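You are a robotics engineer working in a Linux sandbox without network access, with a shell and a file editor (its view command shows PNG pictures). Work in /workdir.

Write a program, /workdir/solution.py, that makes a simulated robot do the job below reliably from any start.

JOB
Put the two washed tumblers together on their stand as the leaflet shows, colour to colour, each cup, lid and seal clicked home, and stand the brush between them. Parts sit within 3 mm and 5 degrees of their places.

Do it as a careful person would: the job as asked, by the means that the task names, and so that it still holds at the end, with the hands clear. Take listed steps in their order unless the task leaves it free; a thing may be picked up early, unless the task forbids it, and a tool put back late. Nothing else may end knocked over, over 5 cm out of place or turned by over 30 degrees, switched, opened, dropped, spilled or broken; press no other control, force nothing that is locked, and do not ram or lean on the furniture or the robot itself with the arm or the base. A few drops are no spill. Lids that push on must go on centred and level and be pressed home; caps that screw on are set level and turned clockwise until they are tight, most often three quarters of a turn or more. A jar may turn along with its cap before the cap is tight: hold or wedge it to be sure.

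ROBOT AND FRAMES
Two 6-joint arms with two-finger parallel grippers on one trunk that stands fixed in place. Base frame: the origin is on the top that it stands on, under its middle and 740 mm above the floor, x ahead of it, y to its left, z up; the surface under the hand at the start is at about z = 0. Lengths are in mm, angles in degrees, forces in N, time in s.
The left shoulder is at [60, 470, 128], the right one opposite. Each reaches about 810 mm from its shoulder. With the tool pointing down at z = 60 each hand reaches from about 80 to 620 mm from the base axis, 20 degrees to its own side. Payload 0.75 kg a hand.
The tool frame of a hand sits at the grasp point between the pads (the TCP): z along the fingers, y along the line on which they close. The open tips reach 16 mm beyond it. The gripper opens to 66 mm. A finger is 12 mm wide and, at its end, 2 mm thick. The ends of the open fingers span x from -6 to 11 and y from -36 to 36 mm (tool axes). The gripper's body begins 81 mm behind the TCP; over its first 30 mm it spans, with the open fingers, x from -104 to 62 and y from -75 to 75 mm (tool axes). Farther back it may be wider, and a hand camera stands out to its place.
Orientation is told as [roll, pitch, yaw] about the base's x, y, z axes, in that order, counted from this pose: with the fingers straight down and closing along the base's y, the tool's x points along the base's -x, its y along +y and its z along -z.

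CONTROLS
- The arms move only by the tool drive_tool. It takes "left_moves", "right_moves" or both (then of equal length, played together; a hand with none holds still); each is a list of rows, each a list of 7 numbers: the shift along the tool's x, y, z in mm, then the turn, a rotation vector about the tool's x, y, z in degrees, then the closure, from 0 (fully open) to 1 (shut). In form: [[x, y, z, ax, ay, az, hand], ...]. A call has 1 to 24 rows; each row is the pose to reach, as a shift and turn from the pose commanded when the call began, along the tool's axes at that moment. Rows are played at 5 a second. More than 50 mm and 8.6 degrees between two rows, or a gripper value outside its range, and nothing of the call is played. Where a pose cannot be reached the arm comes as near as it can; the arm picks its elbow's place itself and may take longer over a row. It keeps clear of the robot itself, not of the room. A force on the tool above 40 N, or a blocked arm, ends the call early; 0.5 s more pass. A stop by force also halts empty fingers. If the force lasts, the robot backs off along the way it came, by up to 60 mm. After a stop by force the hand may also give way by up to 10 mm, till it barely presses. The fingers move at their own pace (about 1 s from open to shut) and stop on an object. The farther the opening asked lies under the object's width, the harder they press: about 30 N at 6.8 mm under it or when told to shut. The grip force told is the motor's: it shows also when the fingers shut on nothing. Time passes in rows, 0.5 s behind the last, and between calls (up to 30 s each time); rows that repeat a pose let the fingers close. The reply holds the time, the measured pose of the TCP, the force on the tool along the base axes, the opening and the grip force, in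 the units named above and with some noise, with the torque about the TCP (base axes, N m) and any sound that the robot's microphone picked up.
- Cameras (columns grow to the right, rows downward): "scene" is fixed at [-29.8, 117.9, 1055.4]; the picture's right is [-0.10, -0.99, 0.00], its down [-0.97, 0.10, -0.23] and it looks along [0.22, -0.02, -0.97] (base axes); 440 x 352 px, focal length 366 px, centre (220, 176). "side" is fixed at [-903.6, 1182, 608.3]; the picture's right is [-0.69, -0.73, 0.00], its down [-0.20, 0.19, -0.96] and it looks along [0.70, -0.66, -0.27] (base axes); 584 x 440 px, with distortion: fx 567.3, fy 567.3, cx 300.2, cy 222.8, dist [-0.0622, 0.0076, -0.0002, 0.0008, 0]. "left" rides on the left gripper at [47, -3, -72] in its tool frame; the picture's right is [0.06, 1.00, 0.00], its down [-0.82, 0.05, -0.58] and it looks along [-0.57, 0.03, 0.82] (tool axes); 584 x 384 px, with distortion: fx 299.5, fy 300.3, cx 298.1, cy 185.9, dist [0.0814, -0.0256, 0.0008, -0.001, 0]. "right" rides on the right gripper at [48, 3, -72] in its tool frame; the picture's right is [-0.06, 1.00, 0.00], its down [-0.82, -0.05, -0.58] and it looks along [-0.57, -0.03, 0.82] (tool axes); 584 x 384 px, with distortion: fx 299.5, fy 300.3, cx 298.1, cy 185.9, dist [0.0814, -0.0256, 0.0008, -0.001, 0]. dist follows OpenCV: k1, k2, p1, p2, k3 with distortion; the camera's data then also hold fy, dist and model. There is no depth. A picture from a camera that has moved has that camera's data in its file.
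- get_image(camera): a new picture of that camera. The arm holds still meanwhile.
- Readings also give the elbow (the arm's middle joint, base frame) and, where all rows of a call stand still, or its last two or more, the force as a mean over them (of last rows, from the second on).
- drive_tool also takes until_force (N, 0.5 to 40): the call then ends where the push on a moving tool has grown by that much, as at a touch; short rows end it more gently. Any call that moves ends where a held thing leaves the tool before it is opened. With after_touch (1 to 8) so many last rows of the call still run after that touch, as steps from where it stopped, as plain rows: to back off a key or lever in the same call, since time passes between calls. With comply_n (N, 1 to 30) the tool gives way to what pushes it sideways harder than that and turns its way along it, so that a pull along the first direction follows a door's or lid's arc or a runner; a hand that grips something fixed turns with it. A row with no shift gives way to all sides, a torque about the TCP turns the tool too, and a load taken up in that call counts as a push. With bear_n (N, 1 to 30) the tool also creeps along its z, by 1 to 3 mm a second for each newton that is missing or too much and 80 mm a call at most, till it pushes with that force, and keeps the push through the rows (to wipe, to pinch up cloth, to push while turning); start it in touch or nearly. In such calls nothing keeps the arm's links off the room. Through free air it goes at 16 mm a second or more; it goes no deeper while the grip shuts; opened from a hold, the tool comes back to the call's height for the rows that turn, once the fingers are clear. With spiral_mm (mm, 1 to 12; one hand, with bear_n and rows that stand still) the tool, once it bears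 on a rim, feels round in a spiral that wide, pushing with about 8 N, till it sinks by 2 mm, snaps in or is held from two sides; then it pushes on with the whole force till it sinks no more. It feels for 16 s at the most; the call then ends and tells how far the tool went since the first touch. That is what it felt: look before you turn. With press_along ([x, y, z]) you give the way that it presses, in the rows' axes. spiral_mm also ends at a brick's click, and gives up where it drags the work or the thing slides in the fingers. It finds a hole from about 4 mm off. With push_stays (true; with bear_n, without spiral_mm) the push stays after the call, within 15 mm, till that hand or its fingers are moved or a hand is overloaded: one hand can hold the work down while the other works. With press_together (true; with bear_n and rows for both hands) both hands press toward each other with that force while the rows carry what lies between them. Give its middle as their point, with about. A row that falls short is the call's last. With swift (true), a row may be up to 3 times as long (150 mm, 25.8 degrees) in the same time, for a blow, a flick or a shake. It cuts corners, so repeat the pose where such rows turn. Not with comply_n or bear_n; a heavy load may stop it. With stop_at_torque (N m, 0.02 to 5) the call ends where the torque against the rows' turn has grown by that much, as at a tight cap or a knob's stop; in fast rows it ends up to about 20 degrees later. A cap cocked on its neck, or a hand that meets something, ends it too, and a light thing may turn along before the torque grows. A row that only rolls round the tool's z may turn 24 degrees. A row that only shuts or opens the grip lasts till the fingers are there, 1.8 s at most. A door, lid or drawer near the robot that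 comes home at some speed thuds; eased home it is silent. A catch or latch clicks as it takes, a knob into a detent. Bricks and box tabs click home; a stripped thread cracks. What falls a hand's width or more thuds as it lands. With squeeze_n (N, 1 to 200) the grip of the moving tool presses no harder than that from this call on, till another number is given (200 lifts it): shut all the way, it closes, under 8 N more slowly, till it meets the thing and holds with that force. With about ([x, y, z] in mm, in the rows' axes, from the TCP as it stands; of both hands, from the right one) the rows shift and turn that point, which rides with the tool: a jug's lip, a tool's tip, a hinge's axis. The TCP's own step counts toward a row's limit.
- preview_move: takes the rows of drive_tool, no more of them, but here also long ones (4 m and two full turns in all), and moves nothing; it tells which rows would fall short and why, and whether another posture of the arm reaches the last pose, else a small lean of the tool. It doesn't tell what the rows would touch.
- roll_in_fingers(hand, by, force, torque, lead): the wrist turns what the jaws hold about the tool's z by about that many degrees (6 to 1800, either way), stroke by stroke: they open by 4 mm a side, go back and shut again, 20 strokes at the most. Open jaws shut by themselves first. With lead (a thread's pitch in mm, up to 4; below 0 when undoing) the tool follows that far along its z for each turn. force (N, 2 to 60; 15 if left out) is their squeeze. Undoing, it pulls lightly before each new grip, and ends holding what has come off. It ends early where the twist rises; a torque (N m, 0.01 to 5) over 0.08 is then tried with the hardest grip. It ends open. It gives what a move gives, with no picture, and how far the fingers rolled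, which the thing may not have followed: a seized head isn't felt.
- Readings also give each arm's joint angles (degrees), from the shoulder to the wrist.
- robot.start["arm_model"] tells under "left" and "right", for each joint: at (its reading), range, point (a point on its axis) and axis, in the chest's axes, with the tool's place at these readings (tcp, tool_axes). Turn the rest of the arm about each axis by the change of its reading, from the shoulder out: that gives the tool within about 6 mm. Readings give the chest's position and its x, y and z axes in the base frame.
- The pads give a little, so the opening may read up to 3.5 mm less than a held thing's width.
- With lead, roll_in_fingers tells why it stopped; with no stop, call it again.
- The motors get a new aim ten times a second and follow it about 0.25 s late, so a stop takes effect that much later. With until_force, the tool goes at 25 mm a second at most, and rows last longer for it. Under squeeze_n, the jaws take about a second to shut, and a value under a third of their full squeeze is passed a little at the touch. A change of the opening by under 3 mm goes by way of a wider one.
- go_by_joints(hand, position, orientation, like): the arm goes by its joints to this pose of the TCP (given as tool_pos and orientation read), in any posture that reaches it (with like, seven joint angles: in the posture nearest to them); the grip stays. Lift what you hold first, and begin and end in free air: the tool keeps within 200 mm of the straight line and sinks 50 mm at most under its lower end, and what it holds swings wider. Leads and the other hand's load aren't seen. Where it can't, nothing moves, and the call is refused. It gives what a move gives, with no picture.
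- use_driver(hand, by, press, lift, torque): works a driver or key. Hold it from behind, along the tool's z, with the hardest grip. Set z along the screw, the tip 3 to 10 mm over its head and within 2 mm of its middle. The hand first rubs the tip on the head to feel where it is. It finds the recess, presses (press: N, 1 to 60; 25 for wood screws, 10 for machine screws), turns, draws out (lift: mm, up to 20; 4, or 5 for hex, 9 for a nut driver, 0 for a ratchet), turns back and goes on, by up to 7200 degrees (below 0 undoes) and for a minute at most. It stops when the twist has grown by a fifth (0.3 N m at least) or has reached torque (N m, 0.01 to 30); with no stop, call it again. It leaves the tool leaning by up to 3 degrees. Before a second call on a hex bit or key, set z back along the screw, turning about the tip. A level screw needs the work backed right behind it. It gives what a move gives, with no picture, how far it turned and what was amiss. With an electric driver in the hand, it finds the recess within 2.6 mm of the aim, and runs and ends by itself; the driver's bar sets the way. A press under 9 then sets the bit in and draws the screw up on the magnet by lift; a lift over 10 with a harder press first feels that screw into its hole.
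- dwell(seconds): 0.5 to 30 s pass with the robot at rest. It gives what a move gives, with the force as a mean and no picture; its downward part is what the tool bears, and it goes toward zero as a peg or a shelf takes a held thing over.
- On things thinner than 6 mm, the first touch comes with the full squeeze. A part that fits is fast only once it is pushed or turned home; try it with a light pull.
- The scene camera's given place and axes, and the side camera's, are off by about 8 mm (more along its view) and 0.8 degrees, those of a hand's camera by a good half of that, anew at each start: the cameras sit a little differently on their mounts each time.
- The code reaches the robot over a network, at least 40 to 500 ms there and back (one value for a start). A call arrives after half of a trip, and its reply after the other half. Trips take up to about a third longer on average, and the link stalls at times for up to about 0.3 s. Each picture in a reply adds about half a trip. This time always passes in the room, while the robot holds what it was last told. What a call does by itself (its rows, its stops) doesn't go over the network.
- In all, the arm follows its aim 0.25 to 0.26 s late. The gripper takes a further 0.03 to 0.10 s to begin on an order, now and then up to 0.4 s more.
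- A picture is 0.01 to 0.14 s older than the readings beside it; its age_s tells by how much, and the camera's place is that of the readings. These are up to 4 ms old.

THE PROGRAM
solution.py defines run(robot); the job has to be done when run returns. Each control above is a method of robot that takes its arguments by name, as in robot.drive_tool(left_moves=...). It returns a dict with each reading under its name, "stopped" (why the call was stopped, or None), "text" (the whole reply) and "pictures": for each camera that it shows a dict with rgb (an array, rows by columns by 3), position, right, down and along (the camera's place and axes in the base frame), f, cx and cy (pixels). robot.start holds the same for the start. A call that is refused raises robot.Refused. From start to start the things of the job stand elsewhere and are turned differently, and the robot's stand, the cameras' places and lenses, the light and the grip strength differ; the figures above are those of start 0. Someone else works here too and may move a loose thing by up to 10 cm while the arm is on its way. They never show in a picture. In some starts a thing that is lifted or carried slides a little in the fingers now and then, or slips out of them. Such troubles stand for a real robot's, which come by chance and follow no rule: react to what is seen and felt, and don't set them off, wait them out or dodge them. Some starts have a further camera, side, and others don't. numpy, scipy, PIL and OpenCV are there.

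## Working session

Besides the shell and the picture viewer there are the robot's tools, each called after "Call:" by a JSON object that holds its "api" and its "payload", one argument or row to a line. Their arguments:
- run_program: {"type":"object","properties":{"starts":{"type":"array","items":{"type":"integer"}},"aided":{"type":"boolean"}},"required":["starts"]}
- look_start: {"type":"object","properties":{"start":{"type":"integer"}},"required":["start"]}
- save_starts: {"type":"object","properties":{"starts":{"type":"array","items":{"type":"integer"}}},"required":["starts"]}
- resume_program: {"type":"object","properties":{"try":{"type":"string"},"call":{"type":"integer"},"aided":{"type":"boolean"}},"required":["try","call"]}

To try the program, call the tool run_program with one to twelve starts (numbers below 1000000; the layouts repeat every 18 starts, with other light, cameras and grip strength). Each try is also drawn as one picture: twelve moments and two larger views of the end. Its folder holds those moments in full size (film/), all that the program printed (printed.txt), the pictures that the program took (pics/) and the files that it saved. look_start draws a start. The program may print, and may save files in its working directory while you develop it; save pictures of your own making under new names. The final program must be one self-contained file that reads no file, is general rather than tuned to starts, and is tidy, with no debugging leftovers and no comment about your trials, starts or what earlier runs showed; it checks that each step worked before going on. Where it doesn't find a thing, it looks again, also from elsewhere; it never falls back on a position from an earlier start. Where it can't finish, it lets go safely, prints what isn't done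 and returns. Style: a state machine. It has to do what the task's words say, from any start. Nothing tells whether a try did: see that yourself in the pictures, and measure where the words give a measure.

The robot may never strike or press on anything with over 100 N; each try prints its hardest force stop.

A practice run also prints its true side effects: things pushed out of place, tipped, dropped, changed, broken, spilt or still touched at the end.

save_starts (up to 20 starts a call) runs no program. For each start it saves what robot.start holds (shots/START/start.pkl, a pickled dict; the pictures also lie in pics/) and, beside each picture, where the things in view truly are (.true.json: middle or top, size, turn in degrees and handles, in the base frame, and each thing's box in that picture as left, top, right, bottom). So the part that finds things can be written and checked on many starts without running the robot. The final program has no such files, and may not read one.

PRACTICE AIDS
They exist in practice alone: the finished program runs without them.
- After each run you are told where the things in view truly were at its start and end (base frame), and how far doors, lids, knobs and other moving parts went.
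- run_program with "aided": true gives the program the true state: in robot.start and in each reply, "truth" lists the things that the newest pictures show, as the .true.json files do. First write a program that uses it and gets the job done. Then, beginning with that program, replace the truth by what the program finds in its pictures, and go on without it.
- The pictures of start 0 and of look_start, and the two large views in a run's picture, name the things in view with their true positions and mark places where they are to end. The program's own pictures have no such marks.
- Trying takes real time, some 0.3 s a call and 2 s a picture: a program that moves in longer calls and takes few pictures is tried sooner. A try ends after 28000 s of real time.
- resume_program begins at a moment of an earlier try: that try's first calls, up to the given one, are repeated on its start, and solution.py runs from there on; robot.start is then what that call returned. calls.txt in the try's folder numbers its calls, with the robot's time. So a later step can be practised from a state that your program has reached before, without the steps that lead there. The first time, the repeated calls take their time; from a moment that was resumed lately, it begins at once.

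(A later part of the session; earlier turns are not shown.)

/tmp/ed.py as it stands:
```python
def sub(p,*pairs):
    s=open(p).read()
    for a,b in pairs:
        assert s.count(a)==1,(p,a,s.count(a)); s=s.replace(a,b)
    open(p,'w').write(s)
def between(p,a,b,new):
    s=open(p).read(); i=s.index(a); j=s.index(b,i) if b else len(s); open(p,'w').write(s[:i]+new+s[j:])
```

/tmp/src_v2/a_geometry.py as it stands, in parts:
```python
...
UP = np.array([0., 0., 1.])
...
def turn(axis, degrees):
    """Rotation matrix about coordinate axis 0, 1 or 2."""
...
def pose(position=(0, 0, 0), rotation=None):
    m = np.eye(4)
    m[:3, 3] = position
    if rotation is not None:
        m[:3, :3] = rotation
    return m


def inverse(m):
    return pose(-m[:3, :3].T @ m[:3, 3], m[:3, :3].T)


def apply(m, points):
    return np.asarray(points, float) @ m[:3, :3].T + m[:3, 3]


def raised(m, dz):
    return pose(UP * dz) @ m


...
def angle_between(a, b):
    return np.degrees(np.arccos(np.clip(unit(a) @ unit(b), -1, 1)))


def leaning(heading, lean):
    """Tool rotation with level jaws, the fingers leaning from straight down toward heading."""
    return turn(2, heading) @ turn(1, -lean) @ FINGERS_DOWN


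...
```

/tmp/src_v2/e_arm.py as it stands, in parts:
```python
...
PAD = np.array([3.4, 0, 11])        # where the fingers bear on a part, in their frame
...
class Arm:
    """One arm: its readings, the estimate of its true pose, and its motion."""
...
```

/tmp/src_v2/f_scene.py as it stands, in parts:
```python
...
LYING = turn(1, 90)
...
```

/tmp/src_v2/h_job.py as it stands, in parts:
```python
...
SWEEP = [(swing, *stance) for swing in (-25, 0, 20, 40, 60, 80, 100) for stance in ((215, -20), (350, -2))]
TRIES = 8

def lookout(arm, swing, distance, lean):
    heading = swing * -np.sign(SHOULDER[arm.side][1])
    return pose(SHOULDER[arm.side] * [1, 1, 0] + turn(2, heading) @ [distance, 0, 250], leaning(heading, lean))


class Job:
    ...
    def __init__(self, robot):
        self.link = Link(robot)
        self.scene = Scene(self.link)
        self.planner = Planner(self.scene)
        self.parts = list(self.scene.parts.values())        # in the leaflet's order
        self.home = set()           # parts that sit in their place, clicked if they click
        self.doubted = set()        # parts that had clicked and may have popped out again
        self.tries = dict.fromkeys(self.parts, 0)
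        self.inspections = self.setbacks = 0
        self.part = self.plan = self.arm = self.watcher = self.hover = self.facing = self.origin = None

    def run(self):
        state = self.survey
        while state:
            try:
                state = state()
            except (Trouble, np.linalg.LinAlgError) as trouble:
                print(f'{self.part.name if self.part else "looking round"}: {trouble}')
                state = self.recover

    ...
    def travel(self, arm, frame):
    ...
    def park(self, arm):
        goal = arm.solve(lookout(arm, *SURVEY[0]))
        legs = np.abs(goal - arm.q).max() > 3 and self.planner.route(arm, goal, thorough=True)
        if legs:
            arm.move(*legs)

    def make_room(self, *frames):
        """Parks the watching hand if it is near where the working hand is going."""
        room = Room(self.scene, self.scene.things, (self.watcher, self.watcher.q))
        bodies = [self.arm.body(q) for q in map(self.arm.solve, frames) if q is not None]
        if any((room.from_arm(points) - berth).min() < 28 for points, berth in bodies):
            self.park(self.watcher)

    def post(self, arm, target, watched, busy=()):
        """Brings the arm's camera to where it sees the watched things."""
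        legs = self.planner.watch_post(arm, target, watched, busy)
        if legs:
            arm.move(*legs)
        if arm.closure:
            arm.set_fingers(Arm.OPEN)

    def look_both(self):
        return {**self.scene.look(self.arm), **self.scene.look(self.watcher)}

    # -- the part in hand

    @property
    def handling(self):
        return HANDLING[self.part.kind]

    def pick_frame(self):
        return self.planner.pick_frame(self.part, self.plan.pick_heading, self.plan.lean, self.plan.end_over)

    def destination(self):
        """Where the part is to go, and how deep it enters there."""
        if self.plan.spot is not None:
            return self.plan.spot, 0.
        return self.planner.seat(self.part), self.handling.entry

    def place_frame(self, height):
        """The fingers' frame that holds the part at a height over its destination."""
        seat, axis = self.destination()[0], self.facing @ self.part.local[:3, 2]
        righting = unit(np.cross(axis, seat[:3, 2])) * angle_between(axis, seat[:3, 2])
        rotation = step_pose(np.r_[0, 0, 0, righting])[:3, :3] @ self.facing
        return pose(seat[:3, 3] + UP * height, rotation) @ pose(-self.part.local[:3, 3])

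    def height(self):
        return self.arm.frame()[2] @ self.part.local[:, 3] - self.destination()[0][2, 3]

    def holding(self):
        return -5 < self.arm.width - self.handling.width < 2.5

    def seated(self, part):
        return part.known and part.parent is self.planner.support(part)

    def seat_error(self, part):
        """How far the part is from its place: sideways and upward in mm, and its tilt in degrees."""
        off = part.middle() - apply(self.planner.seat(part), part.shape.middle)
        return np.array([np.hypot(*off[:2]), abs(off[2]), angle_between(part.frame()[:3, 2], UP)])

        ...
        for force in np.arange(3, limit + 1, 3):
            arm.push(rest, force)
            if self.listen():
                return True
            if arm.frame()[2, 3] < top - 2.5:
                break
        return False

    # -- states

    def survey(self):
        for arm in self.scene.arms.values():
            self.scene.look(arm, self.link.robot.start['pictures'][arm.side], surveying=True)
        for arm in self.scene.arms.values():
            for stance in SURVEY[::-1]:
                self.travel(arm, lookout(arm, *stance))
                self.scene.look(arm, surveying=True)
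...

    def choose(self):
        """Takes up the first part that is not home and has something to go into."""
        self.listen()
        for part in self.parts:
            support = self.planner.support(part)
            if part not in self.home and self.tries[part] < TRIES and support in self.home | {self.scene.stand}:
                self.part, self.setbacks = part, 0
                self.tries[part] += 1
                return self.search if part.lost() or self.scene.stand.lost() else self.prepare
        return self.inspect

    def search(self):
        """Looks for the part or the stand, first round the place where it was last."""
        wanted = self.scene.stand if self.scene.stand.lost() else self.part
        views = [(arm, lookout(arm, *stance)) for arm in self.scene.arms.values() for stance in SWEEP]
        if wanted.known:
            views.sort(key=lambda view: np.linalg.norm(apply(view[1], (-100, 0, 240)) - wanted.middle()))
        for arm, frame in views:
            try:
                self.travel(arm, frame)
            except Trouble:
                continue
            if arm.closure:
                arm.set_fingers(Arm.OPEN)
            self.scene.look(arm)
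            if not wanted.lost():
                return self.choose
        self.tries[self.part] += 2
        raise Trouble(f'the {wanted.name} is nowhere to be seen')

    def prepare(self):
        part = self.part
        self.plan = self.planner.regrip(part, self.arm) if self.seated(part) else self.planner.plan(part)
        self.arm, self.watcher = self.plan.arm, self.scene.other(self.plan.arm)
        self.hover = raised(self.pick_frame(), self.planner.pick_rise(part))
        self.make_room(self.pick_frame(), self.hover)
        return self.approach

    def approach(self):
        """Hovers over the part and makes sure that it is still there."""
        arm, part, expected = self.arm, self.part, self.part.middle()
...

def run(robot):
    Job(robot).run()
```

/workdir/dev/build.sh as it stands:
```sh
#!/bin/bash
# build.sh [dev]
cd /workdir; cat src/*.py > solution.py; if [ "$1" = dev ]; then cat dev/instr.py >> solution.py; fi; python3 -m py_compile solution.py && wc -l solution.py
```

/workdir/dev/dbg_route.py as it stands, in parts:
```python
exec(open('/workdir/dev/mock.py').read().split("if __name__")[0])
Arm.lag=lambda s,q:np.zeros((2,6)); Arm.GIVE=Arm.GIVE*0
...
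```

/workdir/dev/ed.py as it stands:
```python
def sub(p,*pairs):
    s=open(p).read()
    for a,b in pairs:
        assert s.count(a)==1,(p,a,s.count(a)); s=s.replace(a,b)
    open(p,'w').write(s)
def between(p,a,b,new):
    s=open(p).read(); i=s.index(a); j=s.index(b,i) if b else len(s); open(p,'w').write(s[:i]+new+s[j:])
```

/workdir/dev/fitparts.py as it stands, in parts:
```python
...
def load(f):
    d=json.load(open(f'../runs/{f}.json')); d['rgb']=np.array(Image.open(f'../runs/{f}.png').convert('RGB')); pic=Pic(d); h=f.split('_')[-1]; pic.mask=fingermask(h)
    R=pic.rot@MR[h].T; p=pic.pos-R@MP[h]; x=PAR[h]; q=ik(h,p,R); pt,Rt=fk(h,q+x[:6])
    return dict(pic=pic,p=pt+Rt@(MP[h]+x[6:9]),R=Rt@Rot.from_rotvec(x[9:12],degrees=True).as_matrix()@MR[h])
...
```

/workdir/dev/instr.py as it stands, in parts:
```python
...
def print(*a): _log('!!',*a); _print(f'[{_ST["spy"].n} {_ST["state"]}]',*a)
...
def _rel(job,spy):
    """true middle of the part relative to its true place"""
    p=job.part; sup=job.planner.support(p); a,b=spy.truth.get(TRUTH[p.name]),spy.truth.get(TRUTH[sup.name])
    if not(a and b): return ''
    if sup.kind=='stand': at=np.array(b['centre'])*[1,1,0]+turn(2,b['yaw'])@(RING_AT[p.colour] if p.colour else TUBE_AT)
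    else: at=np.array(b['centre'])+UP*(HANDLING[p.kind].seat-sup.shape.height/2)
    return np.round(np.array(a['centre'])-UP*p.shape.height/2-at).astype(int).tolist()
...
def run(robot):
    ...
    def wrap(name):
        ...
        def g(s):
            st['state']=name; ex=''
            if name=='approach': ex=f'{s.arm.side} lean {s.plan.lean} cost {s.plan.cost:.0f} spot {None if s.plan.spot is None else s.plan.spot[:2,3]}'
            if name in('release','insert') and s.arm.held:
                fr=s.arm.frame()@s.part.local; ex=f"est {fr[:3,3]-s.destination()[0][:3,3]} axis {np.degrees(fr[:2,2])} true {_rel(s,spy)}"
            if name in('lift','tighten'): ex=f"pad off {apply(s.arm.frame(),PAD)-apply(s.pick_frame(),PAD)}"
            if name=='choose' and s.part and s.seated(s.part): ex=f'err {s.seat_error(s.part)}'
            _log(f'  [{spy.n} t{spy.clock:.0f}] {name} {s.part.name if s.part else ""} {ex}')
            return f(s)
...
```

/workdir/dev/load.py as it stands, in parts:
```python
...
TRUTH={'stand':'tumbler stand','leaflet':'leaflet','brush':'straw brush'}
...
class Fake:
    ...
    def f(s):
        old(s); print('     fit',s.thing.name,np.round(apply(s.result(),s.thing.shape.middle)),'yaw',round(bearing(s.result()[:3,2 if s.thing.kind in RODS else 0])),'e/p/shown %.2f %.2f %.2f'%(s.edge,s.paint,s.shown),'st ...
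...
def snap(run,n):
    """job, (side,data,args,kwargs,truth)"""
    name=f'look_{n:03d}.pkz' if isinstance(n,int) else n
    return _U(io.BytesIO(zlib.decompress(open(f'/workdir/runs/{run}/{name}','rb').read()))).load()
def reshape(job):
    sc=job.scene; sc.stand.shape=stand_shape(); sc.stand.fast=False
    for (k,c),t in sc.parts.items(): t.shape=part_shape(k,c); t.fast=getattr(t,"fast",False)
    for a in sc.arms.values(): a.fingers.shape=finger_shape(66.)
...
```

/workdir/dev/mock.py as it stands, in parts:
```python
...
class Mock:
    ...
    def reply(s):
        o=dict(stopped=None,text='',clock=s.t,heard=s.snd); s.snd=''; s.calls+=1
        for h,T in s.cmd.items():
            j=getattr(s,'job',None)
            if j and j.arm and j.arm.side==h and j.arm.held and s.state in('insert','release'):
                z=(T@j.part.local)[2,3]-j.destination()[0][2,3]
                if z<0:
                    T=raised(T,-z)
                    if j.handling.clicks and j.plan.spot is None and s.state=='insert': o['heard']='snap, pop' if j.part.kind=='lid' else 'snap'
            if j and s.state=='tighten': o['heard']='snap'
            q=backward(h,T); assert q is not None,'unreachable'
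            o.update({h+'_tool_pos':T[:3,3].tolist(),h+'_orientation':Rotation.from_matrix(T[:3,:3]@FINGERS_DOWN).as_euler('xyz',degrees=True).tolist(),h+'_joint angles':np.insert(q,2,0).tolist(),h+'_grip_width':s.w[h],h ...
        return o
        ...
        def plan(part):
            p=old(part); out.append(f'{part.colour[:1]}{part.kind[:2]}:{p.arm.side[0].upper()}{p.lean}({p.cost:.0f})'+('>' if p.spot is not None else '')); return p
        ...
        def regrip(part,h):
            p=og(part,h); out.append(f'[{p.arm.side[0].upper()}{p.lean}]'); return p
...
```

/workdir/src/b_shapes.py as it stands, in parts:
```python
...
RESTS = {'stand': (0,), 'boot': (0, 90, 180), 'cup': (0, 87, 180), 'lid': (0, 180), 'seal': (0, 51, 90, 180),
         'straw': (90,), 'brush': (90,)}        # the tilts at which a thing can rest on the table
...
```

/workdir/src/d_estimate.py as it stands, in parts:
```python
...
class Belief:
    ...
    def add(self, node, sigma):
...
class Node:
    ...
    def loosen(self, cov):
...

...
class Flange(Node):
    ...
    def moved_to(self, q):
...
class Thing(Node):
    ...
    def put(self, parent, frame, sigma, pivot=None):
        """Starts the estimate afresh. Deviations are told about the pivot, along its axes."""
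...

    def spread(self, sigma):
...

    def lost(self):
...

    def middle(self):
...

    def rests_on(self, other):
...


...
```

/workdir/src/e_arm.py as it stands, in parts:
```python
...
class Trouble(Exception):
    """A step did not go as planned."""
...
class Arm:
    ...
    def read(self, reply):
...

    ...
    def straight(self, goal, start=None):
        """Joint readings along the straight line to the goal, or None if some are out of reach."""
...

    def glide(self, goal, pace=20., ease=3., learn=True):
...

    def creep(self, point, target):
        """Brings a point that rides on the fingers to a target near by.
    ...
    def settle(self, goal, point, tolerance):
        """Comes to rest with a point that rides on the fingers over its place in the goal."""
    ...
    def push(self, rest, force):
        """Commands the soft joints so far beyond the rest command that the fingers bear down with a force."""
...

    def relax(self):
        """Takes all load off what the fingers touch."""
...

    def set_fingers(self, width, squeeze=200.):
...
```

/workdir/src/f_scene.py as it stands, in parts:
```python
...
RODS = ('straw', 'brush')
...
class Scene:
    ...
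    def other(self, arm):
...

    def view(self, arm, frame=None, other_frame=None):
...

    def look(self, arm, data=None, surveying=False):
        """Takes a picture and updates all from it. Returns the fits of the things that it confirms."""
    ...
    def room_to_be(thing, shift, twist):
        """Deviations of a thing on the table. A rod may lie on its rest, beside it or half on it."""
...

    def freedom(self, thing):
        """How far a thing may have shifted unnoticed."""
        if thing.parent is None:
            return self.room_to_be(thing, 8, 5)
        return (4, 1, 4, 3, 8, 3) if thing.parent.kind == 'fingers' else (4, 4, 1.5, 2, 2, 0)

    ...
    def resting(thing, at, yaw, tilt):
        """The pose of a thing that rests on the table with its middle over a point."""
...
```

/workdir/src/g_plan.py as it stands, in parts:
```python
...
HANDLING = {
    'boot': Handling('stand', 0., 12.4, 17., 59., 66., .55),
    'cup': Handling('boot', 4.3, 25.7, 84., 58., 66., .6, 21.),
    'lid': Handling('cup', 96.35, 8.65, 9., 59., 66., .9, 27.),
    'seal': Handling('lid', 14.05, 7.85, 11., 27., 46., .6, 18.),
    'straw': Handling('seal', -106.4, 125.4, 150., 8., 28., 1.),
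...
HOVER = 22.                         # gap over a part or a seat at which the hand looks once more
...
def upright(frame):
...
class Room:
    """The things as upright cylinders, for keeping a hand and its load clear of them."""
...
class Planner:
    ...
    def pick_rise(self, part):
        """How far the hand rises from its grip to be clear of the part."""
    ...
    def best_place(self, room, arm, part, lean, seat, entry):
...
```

```bash
cd /workdir; python3 - <<'E'
exec(open('dev/ed.py').read())
P='src/h_job.py'
sub(P,
("""        self.tries = dict.fromkeys(self.parts, 0)
""","""        self.tries = dict.fromkeys(self.parts, 0)
        self.silent = dict.fromkeys(self.parts, 0)          # presses in a row that brought no click
"""),
("""    def look_both(self):
        return {**self.scene.look(self.arm), **self.scene.look(self.watcher)}
""","""    def look_both(self):
        return {**self.scene.look(self.watcher), **self.scene.look(self.arm)}

    def shows(self, part):
        \"\"\"Whether the part is where it is taken to be; each hand in turn goes to look.\"\"\"
        for arm in sorted(self.scene.arms.values(), key=lambda arm: arm is self.arm):
            self.post(arm, part.middle(), [(part, part.frame())])
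            if part in self.scene.look(arm):
                return True
        return False
"""))
between(P,"    def seated(self, part):","    # -- states",'''    def off_seat(self, part):
        """How far the part's foot is beside its place."""
        return np.hypot(*(part.frame() - self.planner.seat(part))[:2, 3])

    def lodge(self, part):
        """Takes the part to sit in its seat, within the play that it has there."""
        play = .1 if part in self.home and HANDLING[part.kind].press else HANDLING[part.kind].play
        tilt = 1 if part.kind in RODS else .1
        part.put(self.planner.support(part), self.planner.seat(part), (play, play, play / 2, tilt, tilt, 0))
        part.fast = part.kind not in RODS

    def jostle(self):
        """A hand has been at work on the stand, which may have shifted, as may the parts in their seats."""
        self.scene.stand.loosen(self.scene.stand.spread((.7, .7, 0, 0, 0, .4)))
        for part in self.parts:
            if self.planner.seated(part) and part.colour == self.part.colour:
                self.lodge(part)

    def listen(self):
        """Books what was heard. A pop does not tell which joint came apart; the lowest is the weakest."""
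        while self.link.sounds:
            joints = [part for part in self.parts if HANDLING[part.kind].press and self.part.colour in (part.colour, '')]
            if self.link.sounds.pop(0) == 'pop':
                self.doubt(joints)
                continue
            for part in [self.part, *joints]:
                if part in joints and part not in self.home and (part is self.part or part in self.doubted):
                    self.home.add(part)
                    self.doubted.discard(part)
                    self.silent[part] = 0
                    break

    def doubt(self, parts):
        """Marks the first of these parts that is home to be pressed once more."""
        for part in parts:
            if part in self.home and HANDLING[part.kind].press and self.silent[part] < 2:
                self.home.remove(part)
                self.doubted.add(part)
                return

    def bear(self, limit):
        """Bears down harder step by step, till a click, till the part gives way or up to the limit."""
        arm = self.arm
        rest, top = arm.aim, arm.frame()[2, 3]
        for force in np.arange(3, limit + 1, 3):
            self.listen()
            if self.part in self.home or arm.frame()[2, 3] < top - 2.5:
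                break
            arm.push(rest, force)
        self.listen()

''')
between(P,"    def choose(self):","def run(robot):",'''    def choose(self):
        """Takes up the first part that is not home and has something to go into."""
        self.listen()
        for part in self.parts:
            support = self.planner.support(part)
            ready = support is self.scene.stand or self.planner.seated(support)
            if part not in self.home and self.tries[part] < TRIES and ready:
                self.part, self.setbacks = part, 0
                self.tries[part] += 1
                return self.search if part.lost() or self.scene.stand.lost() else self.prepare
        return self.inspect

    def search(self):
        """Looks for the stand or the part: in its seat, round the place where it was last, and all over the table."""
        wanted = self.scene.stand if self.scene.stand.lost() else self.part
        views = [(arm, lookout(arm, *stance)) for arm in self.scene.arms.values() for stance in SWEEP]
        if wanted.known:
            last = wanted.frame()
            views.sort(key=lambda view: np.linalg.norm(apply(view[1], (-100, 0, 240)) - wanted.middle()))
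            if wanted is self.part and self.off_seat(wanted) < 40:
                self.lodge(wanted)
                if self.shows(wanted):
                    return self.check
                self.scene.lose(wanted, last)
        for arm, frame in views:
            with contextlib.suppress(Trouble):
                self.travel(arm, frame)
                if arm.closure:
                    arm.set_fingers(Arm.OPEN)
                self.scene.look(arm)
            if not wanted.lost():
                return self.choose
        self.tries[self.part] += 3
        raise Trouble(f'the {wanted.name} is nowhere to be seen')

    def prepare(self):
        part = self.part
        self.plan = self.planner.regrip(part, self.arm) if self.planner.seated(part) else self.planner.plan(part)
        if self.plan is None:
            part.missed = True
            raise Trouble('no hand can take it to its place')
        self.arm, self.watcher = self.plan.arm, self.scene.other(self.plan.arm)
        self.hover = raised(self.pick_frame(), self.planner.pick_rise(part))
        self.make_room(self.pick_frame(), self.hover)
        return self.approach

    def approach(self):
        """Hovers over the part and makes sure that it is still there."""
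        arm, part, expected = self.arm, self.part, self.part.middle()
        if abs(arm.width - self.handling.opening) > 2:
            arm.set_fingers(self.handling.opening)
        self.travel(arm, self.hover)
        if part not in self.scene.look(arm) and not self.planner.seated(part):
            part.missed = True
            raise Trouble('it is not where it was')
        return self.grasp if np.linalg.norm(part.middle() - expected) < 12 else self.choose

    def grasp(self):
        arm, part, goal = self.arm, self.part, self.pick_frame()
        arm.settle(raised(goal, self.planner.pick_rise(part) - HOVER + 6), PAD, 1.)
        arm.settle(goal, PAD, 1.5)
        arm.set_fingers(0)
        if not self.holding():
            arm.set_fingers(self.handling.opening)
            part.missed = True
            raise Trouble('the fingers did not close on it')
        return self.tighten if self.planner.seated(part) else self.lift

    def tighten(self):
        """Presses a part home that sits in its seat but has not clicked, or may have popped out."""
        arm, part = self.arm, self.part
        self.bear(self.handling.press)
        arm.relax()
        arm.set_fingers(self.handling.opening)
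        arm.glide(raised(self.pick_frame(), self.planner.pick_rise(part)), ease=6)
        self.listen()
        if part in self.doubted:
            self.silent[part] += 1
            self.doubted.remove(part)
            self.home.add(part)
            self.doubt(sorted((p for p in self.parts if p.colour == part.colour or p.kind == 'cup'),
                              key=lambda p: (self.silent[p], p.colour != part.colour)))
        self.jostle()
        return self.choose

    def lift(self):
        arm, part, frame = self.arm, self.part, self.part.frame()
        if self.plan.end_over:
            frame = frame @ pose(UP * part.shape.height, turn(1, 180))
        self.origin = frame, arm.frame()[:3, :3]
        off_centre = (inverse(arm.frame()) @ frame @ [0, 0, self.handling.tips, 1])[1]
        arm.flange.moved_to(arm.q)
        part.put(arm.fingers, pose(-off_centre * arm.frame()[:3, 1]) @ frame, (1.5, .5, 1.5, 1, 1.5, 1), arm.frame() @ pose(PAD))
        arm.held, self.hover = part, raised(arm.frame(), HOVER + 12)
        arm.glide(self.hover, ease=6)
        return self.carry

    def carry(self):
        """Brings the part over its destination, and posts the other hand's camera where it sees the part go in."""
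        arm, part, (seat, entry) = self.arm, self.part, self.destination()
        if seat is self.origin[0]:
            self.facing = self.origin[1]
        else:
            heading = self.planner.best_place(Room(self.scene), arm, part, self.plan.lean, seat, entry)[1]
            if heading is None:
                raise Trouble('the hand has no room at its place')
            self.facing = leaning(heading, self.plan.lean)
        frames = [self.place_frame(height) for height in (entry + HOVER - 4, 0, entry + 5)]
        self.make_room(*frames)
        self.travel(arm, frames[0])
        self.hover = frames[0]
        watched = [(part, raised(seat, entry + 5))]
        if self.plan.spot is None:
            watched.append((self.planner.support(part), self.planner.support(part).frame()))
        self.post(self.watcher, seat[:3, 3] + UP * entry, watched, [q for q in map(arm.solve, frames) if q is not None])
        return self.aim

    def aim(self):
        """Measures the part in the fingers and its seat, and brings the one just over the other."""
        part, (expected, entry) = self.part, self.destination()
        part.loosen(part.spread((1.5, .3, 1.5, .5, 1.5, .5)))
        if part not in self.look_both() or not self.holding():
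            raise Trouble('it does not show in the fingers')
        if self.scene.stand.lost() or np.linalg.norm((self.destination()[0] - expected)[:3, 3]) > 12:
            raise Trouble('the stand is not where it was')
        self.arm.glide(self.place_frame(entry + 10))
        self.look_both()
        self.arm.settle(self.place_frame(entry + 4), part.local[:3, 3], .7)
        return self.insert

    def insert(self):
        """Lowers the part until it clicks or rests on something."""
        arm, part, (seat, entry) = self.arm, self.part, self.destination()
        press = self.handling.press * (self.plan.spot is None)
        deep_enough = min(entry - 3, 6) if entry else np.inf
        moving, entered = True, False
        while moving and part not in self.home and self.height() > -5:
            before = self.height()
            if not 12 < before < entry - 7:
                arm.creep(part.local[:3, 3], seat[:3, 3] + UP * (before - 4.5))
            elif entered or part.kind not in RODS or (entered := self.has_entered()):
                arm.glide(self.place_frame(max(before - 40, 7)), pace=12, learn=False)
            else:
                raise Trouble('it has slid past its hole')
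            self.listen()
            if before - self.height() < 1.5:
                self.bear(press if press and self.height() < deep_enough else 6)
                moving = before - self.height() > 2.5
        if part not in self.home and self.height() > deep_enough:
            raise Trouble('it does not go in')
        return self.release

    def release(self):
        arm, part, seat = self.arm, self.part, self.destination()[0]
        arm.relax()
        self.hover = raised(arm.frame(), HOVER + (part.shape.height - self.handling.tips if upright(seat) else 30))
        arm.held = None
        if self.plan.spot is None:
            self.lodge(part)
            self.jostle()
        else:
            part.put(None, seat, self.scene.room_to_be(part, 3, 2))
        arm.set_fingers(self.handling.opening)
        arm.glide(self.hover, ease=6)
        return self.check

    def check(self):
        """Sees that the part is where it was let go. One that does not click is home once it is seen in its seat."""
        part = self.part
        self.listen()
        seen = part in self.look_both() or part in self.home or self.shows(part)
        if not seen:
            self.scene.lose(part, part.frame())
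            raise Trouble('it does not show where it was let go')
        if self.planner.seated(part) and part.kind == 'brush' and self.off_seat(part) > 8:
            part.put(None, part.frame(), self.scene.room_to_be(part, 3, 2))
            raise Trouble('it stands beside its tube')
        if self.planner.seated(part) and not self.handling.press:
            self.home.add(part)
        return self.choose

    def recover(self):
        """After a trouble: tries again with the part in hand, puts it back, or starts anew."""
        arm, part = self.arm, self.part
        if arm and arm.held and not self.holding():
            self.scene.lose(part, part.frame())
            self.home.discard(part)
            arm.held, self.setbacks = None, 0
            self.tries[part] -= 1
        self.setbacks += 1
        if not (arm and arm.held):
            return self.withdraw if self.setbacks < 2 else self.choose
        if self.setbacks > 7:
            return self.let_go
        if self.setbacks > 4:
            self.plan.spot = self.origin[0]
        return self.withdraw

    def withdraw(self):
        """Goes straight up from where the hand was at work."""
        arm = self.arm
        if arm and self.hover is not None:
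            off = (self.hover - arm.frame())[:3, 3]
            if off[2] > 3 and np.hypot(*off[:2]) < 30:
                arm.glide(raised(arm.frame(), off[2]), ease=6)
        return self.carry if arm and arm.held else self.choose

    def let_go(self):
        """The last resort: lowers the part onto what is below it, and opens the fingers there."""
        arm, part = self.arm, self.part
        arm.held, self.hover, self.setbacks = None, arm.frame(), 0
        top = np.inf
        while arm.frame()[2, 3] < top - 4 and arm.straight(raised(arm.frame(), -12)):
            top = arm.frame()[2, 3]
            arm.glide(raised(arm.frame(), -12), learn=False)
        arm.relax()
        self.scene.lose(part, part.frame())
        arm.set_fingers(Arm.OPEN)
        return self.withdraw

    def inspect(self):
        """Looks at the finished work from both sides, and goes back to what is amiss."""
        self.inspections += 1
        if self.inspections > 3 or not self.home:
            return self.finish
        seen = set()
        for arm in self.scene.arms.values():
            self.post(arm, self.scene.stand.middle() + UP * 70, [(part, part.frame()) for part in self.home])
            seen |= set(self.scene.look(arm))
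        amiss = {part for part in self.home - seen if part.missed and not self.shows(part)}
        for part in amiss:
            if not any(other.rests_on(part) for other in self.home - amiss):
                self.home.remove(part)
                self.scene.lose(part, part.frame())
        return self.choose if amiss or self.link.sounds else self.finish

    def finish(self):
        undone = [part.name for part in self.parts if part not in self.home]
        print('Not done: ' + ', '.join(undone) if undone else 'All parts are in their places.')
        for arm in self.scene.arms.values():
            with contextlib.suppress(Trouble):
                self.park(arm)


''')
sub(P,("""    def lodge(self, part):""","""    def has_entered(self):
        \"\"\"Whether a rod's foot is in its hole: one that meets the rim swings aside with hardly any force.\"\"\"
        self.part.loosen(self.part.spread((.3, .1, .3, .3, 1.5, .3)))
        return self.part in self.scene.look(self.watcher) and self.off_seat(self.part) < 5

    def lodge(self, part):"""),
("TRIES = 8","TRIES = 12"))
sub('src/f_scene.py',
("""    def freedom(self, thing):""","""    def lose(self, thing, frame):
        \"\"\"The thing is gone from where it was last; it is to be sought on the table below.\"\"\"
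        thing.put(None, self.resting(thing, apply(frame, thing.shape.middle), 0, RESTS[thing.kind][0]),
                  self.room_to_be(thing, 10, 5))
        thing.missed = True

    def freedom(self, thing):"""))
sub('dev/instr.py',("if name=='choose' and s.part and s.seated(s.part): ex=f'err {s.seat_error(s.part)}'","if name=='choose' and s.part and s.planner.seated(s.part): ex=f'true {_rel(s,spy)} home {s.part in s.home} doubted {[p.name for p in s.doubted]}'"))
sub('dev/mock.py',("j.handling.clicks","j.handling.press"),("@LYING","@turn(1,90)"),("            if j and s.state=='tighten': o['heard']='snap'","            if j and s.state=='tighten' and j.part not in j.home: o['heard']='snap'"))
E
export OMP_NUM_THREADS=1; (python3 dev/mock.py 0 1 2 & python3 dev/mock.py 3 4 5; wait) 2>&1 | tail -20
```

```text
All parts are in their places.
0 tbo:L10(5) obo:L0(3) tcu:L10(2) ocu:L10(3) tli:L0(3) [L0] oli:R20(5) [R20] tse:L0(2) ose:R20(5) tst:R70(9) ost:R55(7) br:R55(8) | sim 424s calls 247 pics 94 cpu 13
All parts are in their places.
3 tbo:R10(6) obo:R0(3) tcu:L20(4) ocu:L42(15) tli:L20(5) [L20] oli:R10(3) [R0] tse:L20(5) ose:R0(2) tst:R80(8) ost:R80(8) br:R70(7) | sim 430s calls 247 pics 94 cpu 13
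All parts are in their places.
4 tbo:R0(3) obo:R0(3) tcu:R10(3) ocu:L0(7)> ocu:R0(2) tli:R20(5) [R0] oli:R10(3) [R0] tse:L20(7) ose:R0(3) tst:R70(9) ost:R70(9) br:R-55(17) | sim 465s calls 265 pics 101 cpu 14
All parts are in their places.
1 tbo:L0(3) obo:R10(4) tcu:L0(2) ocu:L10(2) tli:L0(2) [L0] oli:R10(3) [R10] tse:L0(2) ose:R10(3) tst:R70(8) ost:R80(8) br:R55(6) | sim 431s calls 250 pics 94 cpu 14
All parts are in their places.
2 tbo:R0(3) obo:R10(5) tcu:L20(4) ocu:R28(7) tli:L10(4) [L20] oli:R0(2) [R0] tse:L20(4) ose:R0(3) tst:R80(8) ost:R80(8) br:R70(8) | sim 433s calls 249 pics 94 cpu 14
All parts are in their places.
5 tbo:R0(2) obo:L0(9)> obo:R0(4) tcu:R10(3) ocu:L42(12) tli:R28(7) [R0] oli:R10(3) [R0] tse:R28(7) ose:R0(2) tst:R70(8) ost:R80(9) br:R55(7) | sim 457s calls 261 pics 101 cpu 15
```

```bash
cd /workdir; python3 - <<'E'
exec(open('dev/ed.py').read())
P='src/h_job.py'
sub(P,
("            self.tries[part] -= 1\n",""),
("""        self.part = self.plan = self.arm = self.watcher = self.hover = self.facing = self.origin = None
""","""        self.part, (self.watcher, self.arm) = self.parts[0], self.scene.arms.values()
        self.plan = self.hover = self.facing = self.origin = None
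"""),
("""print(f'{self.part.name if self.part else "looking round"}: {trouble}')""","""print(f'{state.__name__} ({self.part.name}): {trouble}')"""),
("""                continue
            for part in [self.part, *joints]:
                if part in joints and part not in self.home and (part is self.part or part in self.doubted):
                    self.home.add(part)
                    self.doubted.discard(part)
                    self.silent[part] = 0
                    break
""","""                continue
            for part in sorted(joints, key=lambda part: part is not self.part):
                if part not in self.home and self.off_seat(part) < 8:
                    self.home.add(part)
                    self.doubted.discard(part)
                    self.silent[part] = 0
                    break
"""),
('''        """How far the part's foot is beside its place."""
        return np.hypot(*(part.frame() - self.planner.seat(part))[:2, 3])
''','''        """How far the part's foot, or its middle, is beside its place."""
        point = part.shape.middle * (part.parent is None)
        return np.hypot(*(apply(part.frame(), point) - self.planner.seat(part)[:3, 3])[:2])
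'''),
("""                return self.search if part.lost() or self.scene.stand.lost() else self.prepare
""","""                if part.lost() or self.scene.stand.lost():
                    return self.search
                return self.check if self.planner.seated(part) and not self.handling.press else self.prepare
"""),
("""        if arm and arm.held and not self.holding():""","""        if arm.held and not self.holding():"""),
("""        if not (arm and arm.held):
            return self.withdraw if self.setbacks < 2""","""        if not arm.held:
            return self.withdraw if self.setbacks < 3"""),
("""        if arm and self.hover is not None:
""","""        if arm.closure == 1 and not arm.held:
            arm.set_fingers(self.handling.opening)
        if self.hover is not None:
"""),
("return self.carry if arm and arm.held else self.choose","return self.carry if arm.held else self.choose"),
("""        arm.relax()
        self.hover = raised(arm.frame(), HOVER + (part.shape.height - self.handling.tips if upright(seat) else 30))
""","""        self.hover = raised(arm.frame(), HOVER + (part.shape.height - self.handling.tips if upright(seat) else 30))
"""),
("""            part.put(None, seat, self.scene.room_to_be(part, 3, 2))
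        arm.set_fingers""","""            part.put(None, seat, self.scene.room_to_be(part, 3, 2))
        arm.relax()
        arm.set_fingers"""))
E
export OMP_NUM_THREADS=1; (python3 dev/mock.py 6 7 & python3 dev/mock.py 8 9; wait) 2>&1 | tail; python3 - <<'E'
exec(open('/workdir/dev/load.py').read())
# rediscovery of rods and of the lying cup in saved looks
for run,ns,names in (('021_start4',(2,6,9,10),('brush','orange straw','teal straw')),('021_start8',(9,10),('brush','orange straw','teal straw')),('021_start15',(6,9,10),('brush','orange straw','teal straw')),('021_start8',(22,23,24,25,28),('teal cup',)),('021_start6',(30,31,32,33),('teal cup',))):
    for n in ns:
        job,(side,data,a,k,truth)=snap(run,n); reshape(job); sc=job.scene
        ts=[t for t in sc.things if t.name in names]
        for t in ts:
            if t.kind in RODS: t.known=False
            else: sc.lose(t,t.frame())
        t0=time.process_time(); f=sc.look(sc.arms[side],data)
        print(run,n,'%.1fs'%(time.process_time()-t0),[(t.name,round(f[t].score,2),np.round(t.middle()-truth[TRUTH[t.name]]['centre']).tolist() if TRUTH[t.name] in truth else '?',round(angle_between(t.frame()[:3,2],UP))) for t in ts if t in f])
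E
```

```text
All parts are in their places.
8 tbo:R0(3) obo:R20(9) tcu:R28(6) ocu:L35(10) tli:R28(8) [R0] oli:R10(3) [R0] tse:L0(8)> tse:R10(2) ose:R0(4) tst:R70(8) ost:R80(9) br:R55(6) | sim 459s calls 263 pics 101 cpu 14
All parts are in their places.
6 tbo:R0(3) obo:L0(3) tcu:L20(7) ocu:L0(3) tli:L28(9) [L28] oli:R0(4) [R10] tse:L28(10) ose:R0(3) tst:R70(9) ost:R70(10) br:R55(6) | sim 442s calls 252 pics 94 cpu 16
/workdir/src/e_arm.py:20: UserWarning: Gimbal lock detected. Setting third angle to zero since it is not possible to uniquely determine all angles.
  reply = getattr(self.robot, control)(**arguments)
All parts are in their places.
9 tbo:R0(3) obo:R0(2) tcu:L10(4) ocu:L35(12) tli:L10(4) [L10] oli:R0(4) [R0] tse:L10(4) ose:R10(3) tst:R80(8) ost:R80(8) br:R55(7) | sim 438s calls 249 pics 94 cpu 14
All parts are in their places.
7 tbo:R0(4) obo:L35(15) tcu:R10(3) ocu:L35(13) tli:R10(3) [R0] oli:R10(4) [R0] tse:L20(5) ose:R-10(7) tst:R70(8) ost:R-90(10) br:R55(6) | sim 455s calls 252 pics 94 cpu 15
021_start4 2 1.2s [('teal straw', np.float64(0.95), [-7.0, -2.0, -3.0], 90)]
021_start4 6 0.4s []
021_start4 9 0.7s [('orange straw', np.float64(0.93), [-2.0, -6.0, -3.0], 90)]
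021_start4 10 0.6s [('teal straw', np.float64(0.98), [-2.0, -6.0, -3.0], 90), ('orange straw', np.float64(0.99), [-2.0, -4.0, -3.0], 90), ('brush', np.float64(1.0), [-2.0, -5.0, -0.0], 92)]
021_start8 9 0.6s [('orange straw', np.float64(1.0), [5.0, -0.0, -1.0], 90)]
021_start8 10 0.5s [('teal straw', np.float64(0.99), [6.0, -2.0, -3.0], 90), ('orange straw', np.float64(0.93), [6.0, 0.0, -5.0], 90), ('brush', np.float64(1.0), [6.0, -2.0, 0.0], 91)]
021_start15 6 0.5s []
021_start15 9 0.5s [('orange straw', np.float64(0.98), [-1.0, -6.0, -1.0], 90)]
021_start15 10 0.5s [('teal straw', np.float64(1.0), [-1.0, -6.0, -4.0], 90), ('orange straw', np.float64(0.94), [-0.0, -5.0, -4.0], 90), ('brush', np.float64(0.96), [-0.0, -5.0, -4.0], 90)]
021_start8 22 0.4s [('teal cup', np.float64(0.91), [5.0, 1.0, -0.0], 87)]
021_start8 23 0.5s [('teal cup', np.float64(0.87), [6.0, 0.0, -0.0], 87)]
021_start8 24 0.5s [('teal cup', np.float64(0.87), [5.0, 2.0, -1.0], 87)]
021_start8 25 0.4s [('teal cup', np.float64(0.89), [5.0, 2.0, -0.0], 87)]
021_start8 28 0.2s []
021_start6 30 0.5s [('teal cup', np.float64(0.97), [-1.0, -0.0, -0.0], 87)]
021_start6 31 0.4s [('teal cup', np.float64(0.98), [-1.0, -1.0, -1.0], 87)]
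021_start6 32 0.4s [('teal cup', np.float64(0.93), [-1.0, -0.0, -1.0], 87)]
021_start6 33 0.4s []
```

```bash
cd /workdir && dev/build.sh dev && wc -l src/*.py solution.py && ls runs | tail -5
```

```text
2009 solution.py
   134 src/a_geometry.py
   196 src/b_shapes.py
   100 src/c_picture.py
   278 src/d_estimate.py
   206 src/e_arm.py
   258 src/f_scene.py
   304 src/g_plan.py
   431 src/h_job.py
  2009 solution.py
  3916 total
021_start15
021_start3
021_start4
021_start6
021_start8
```

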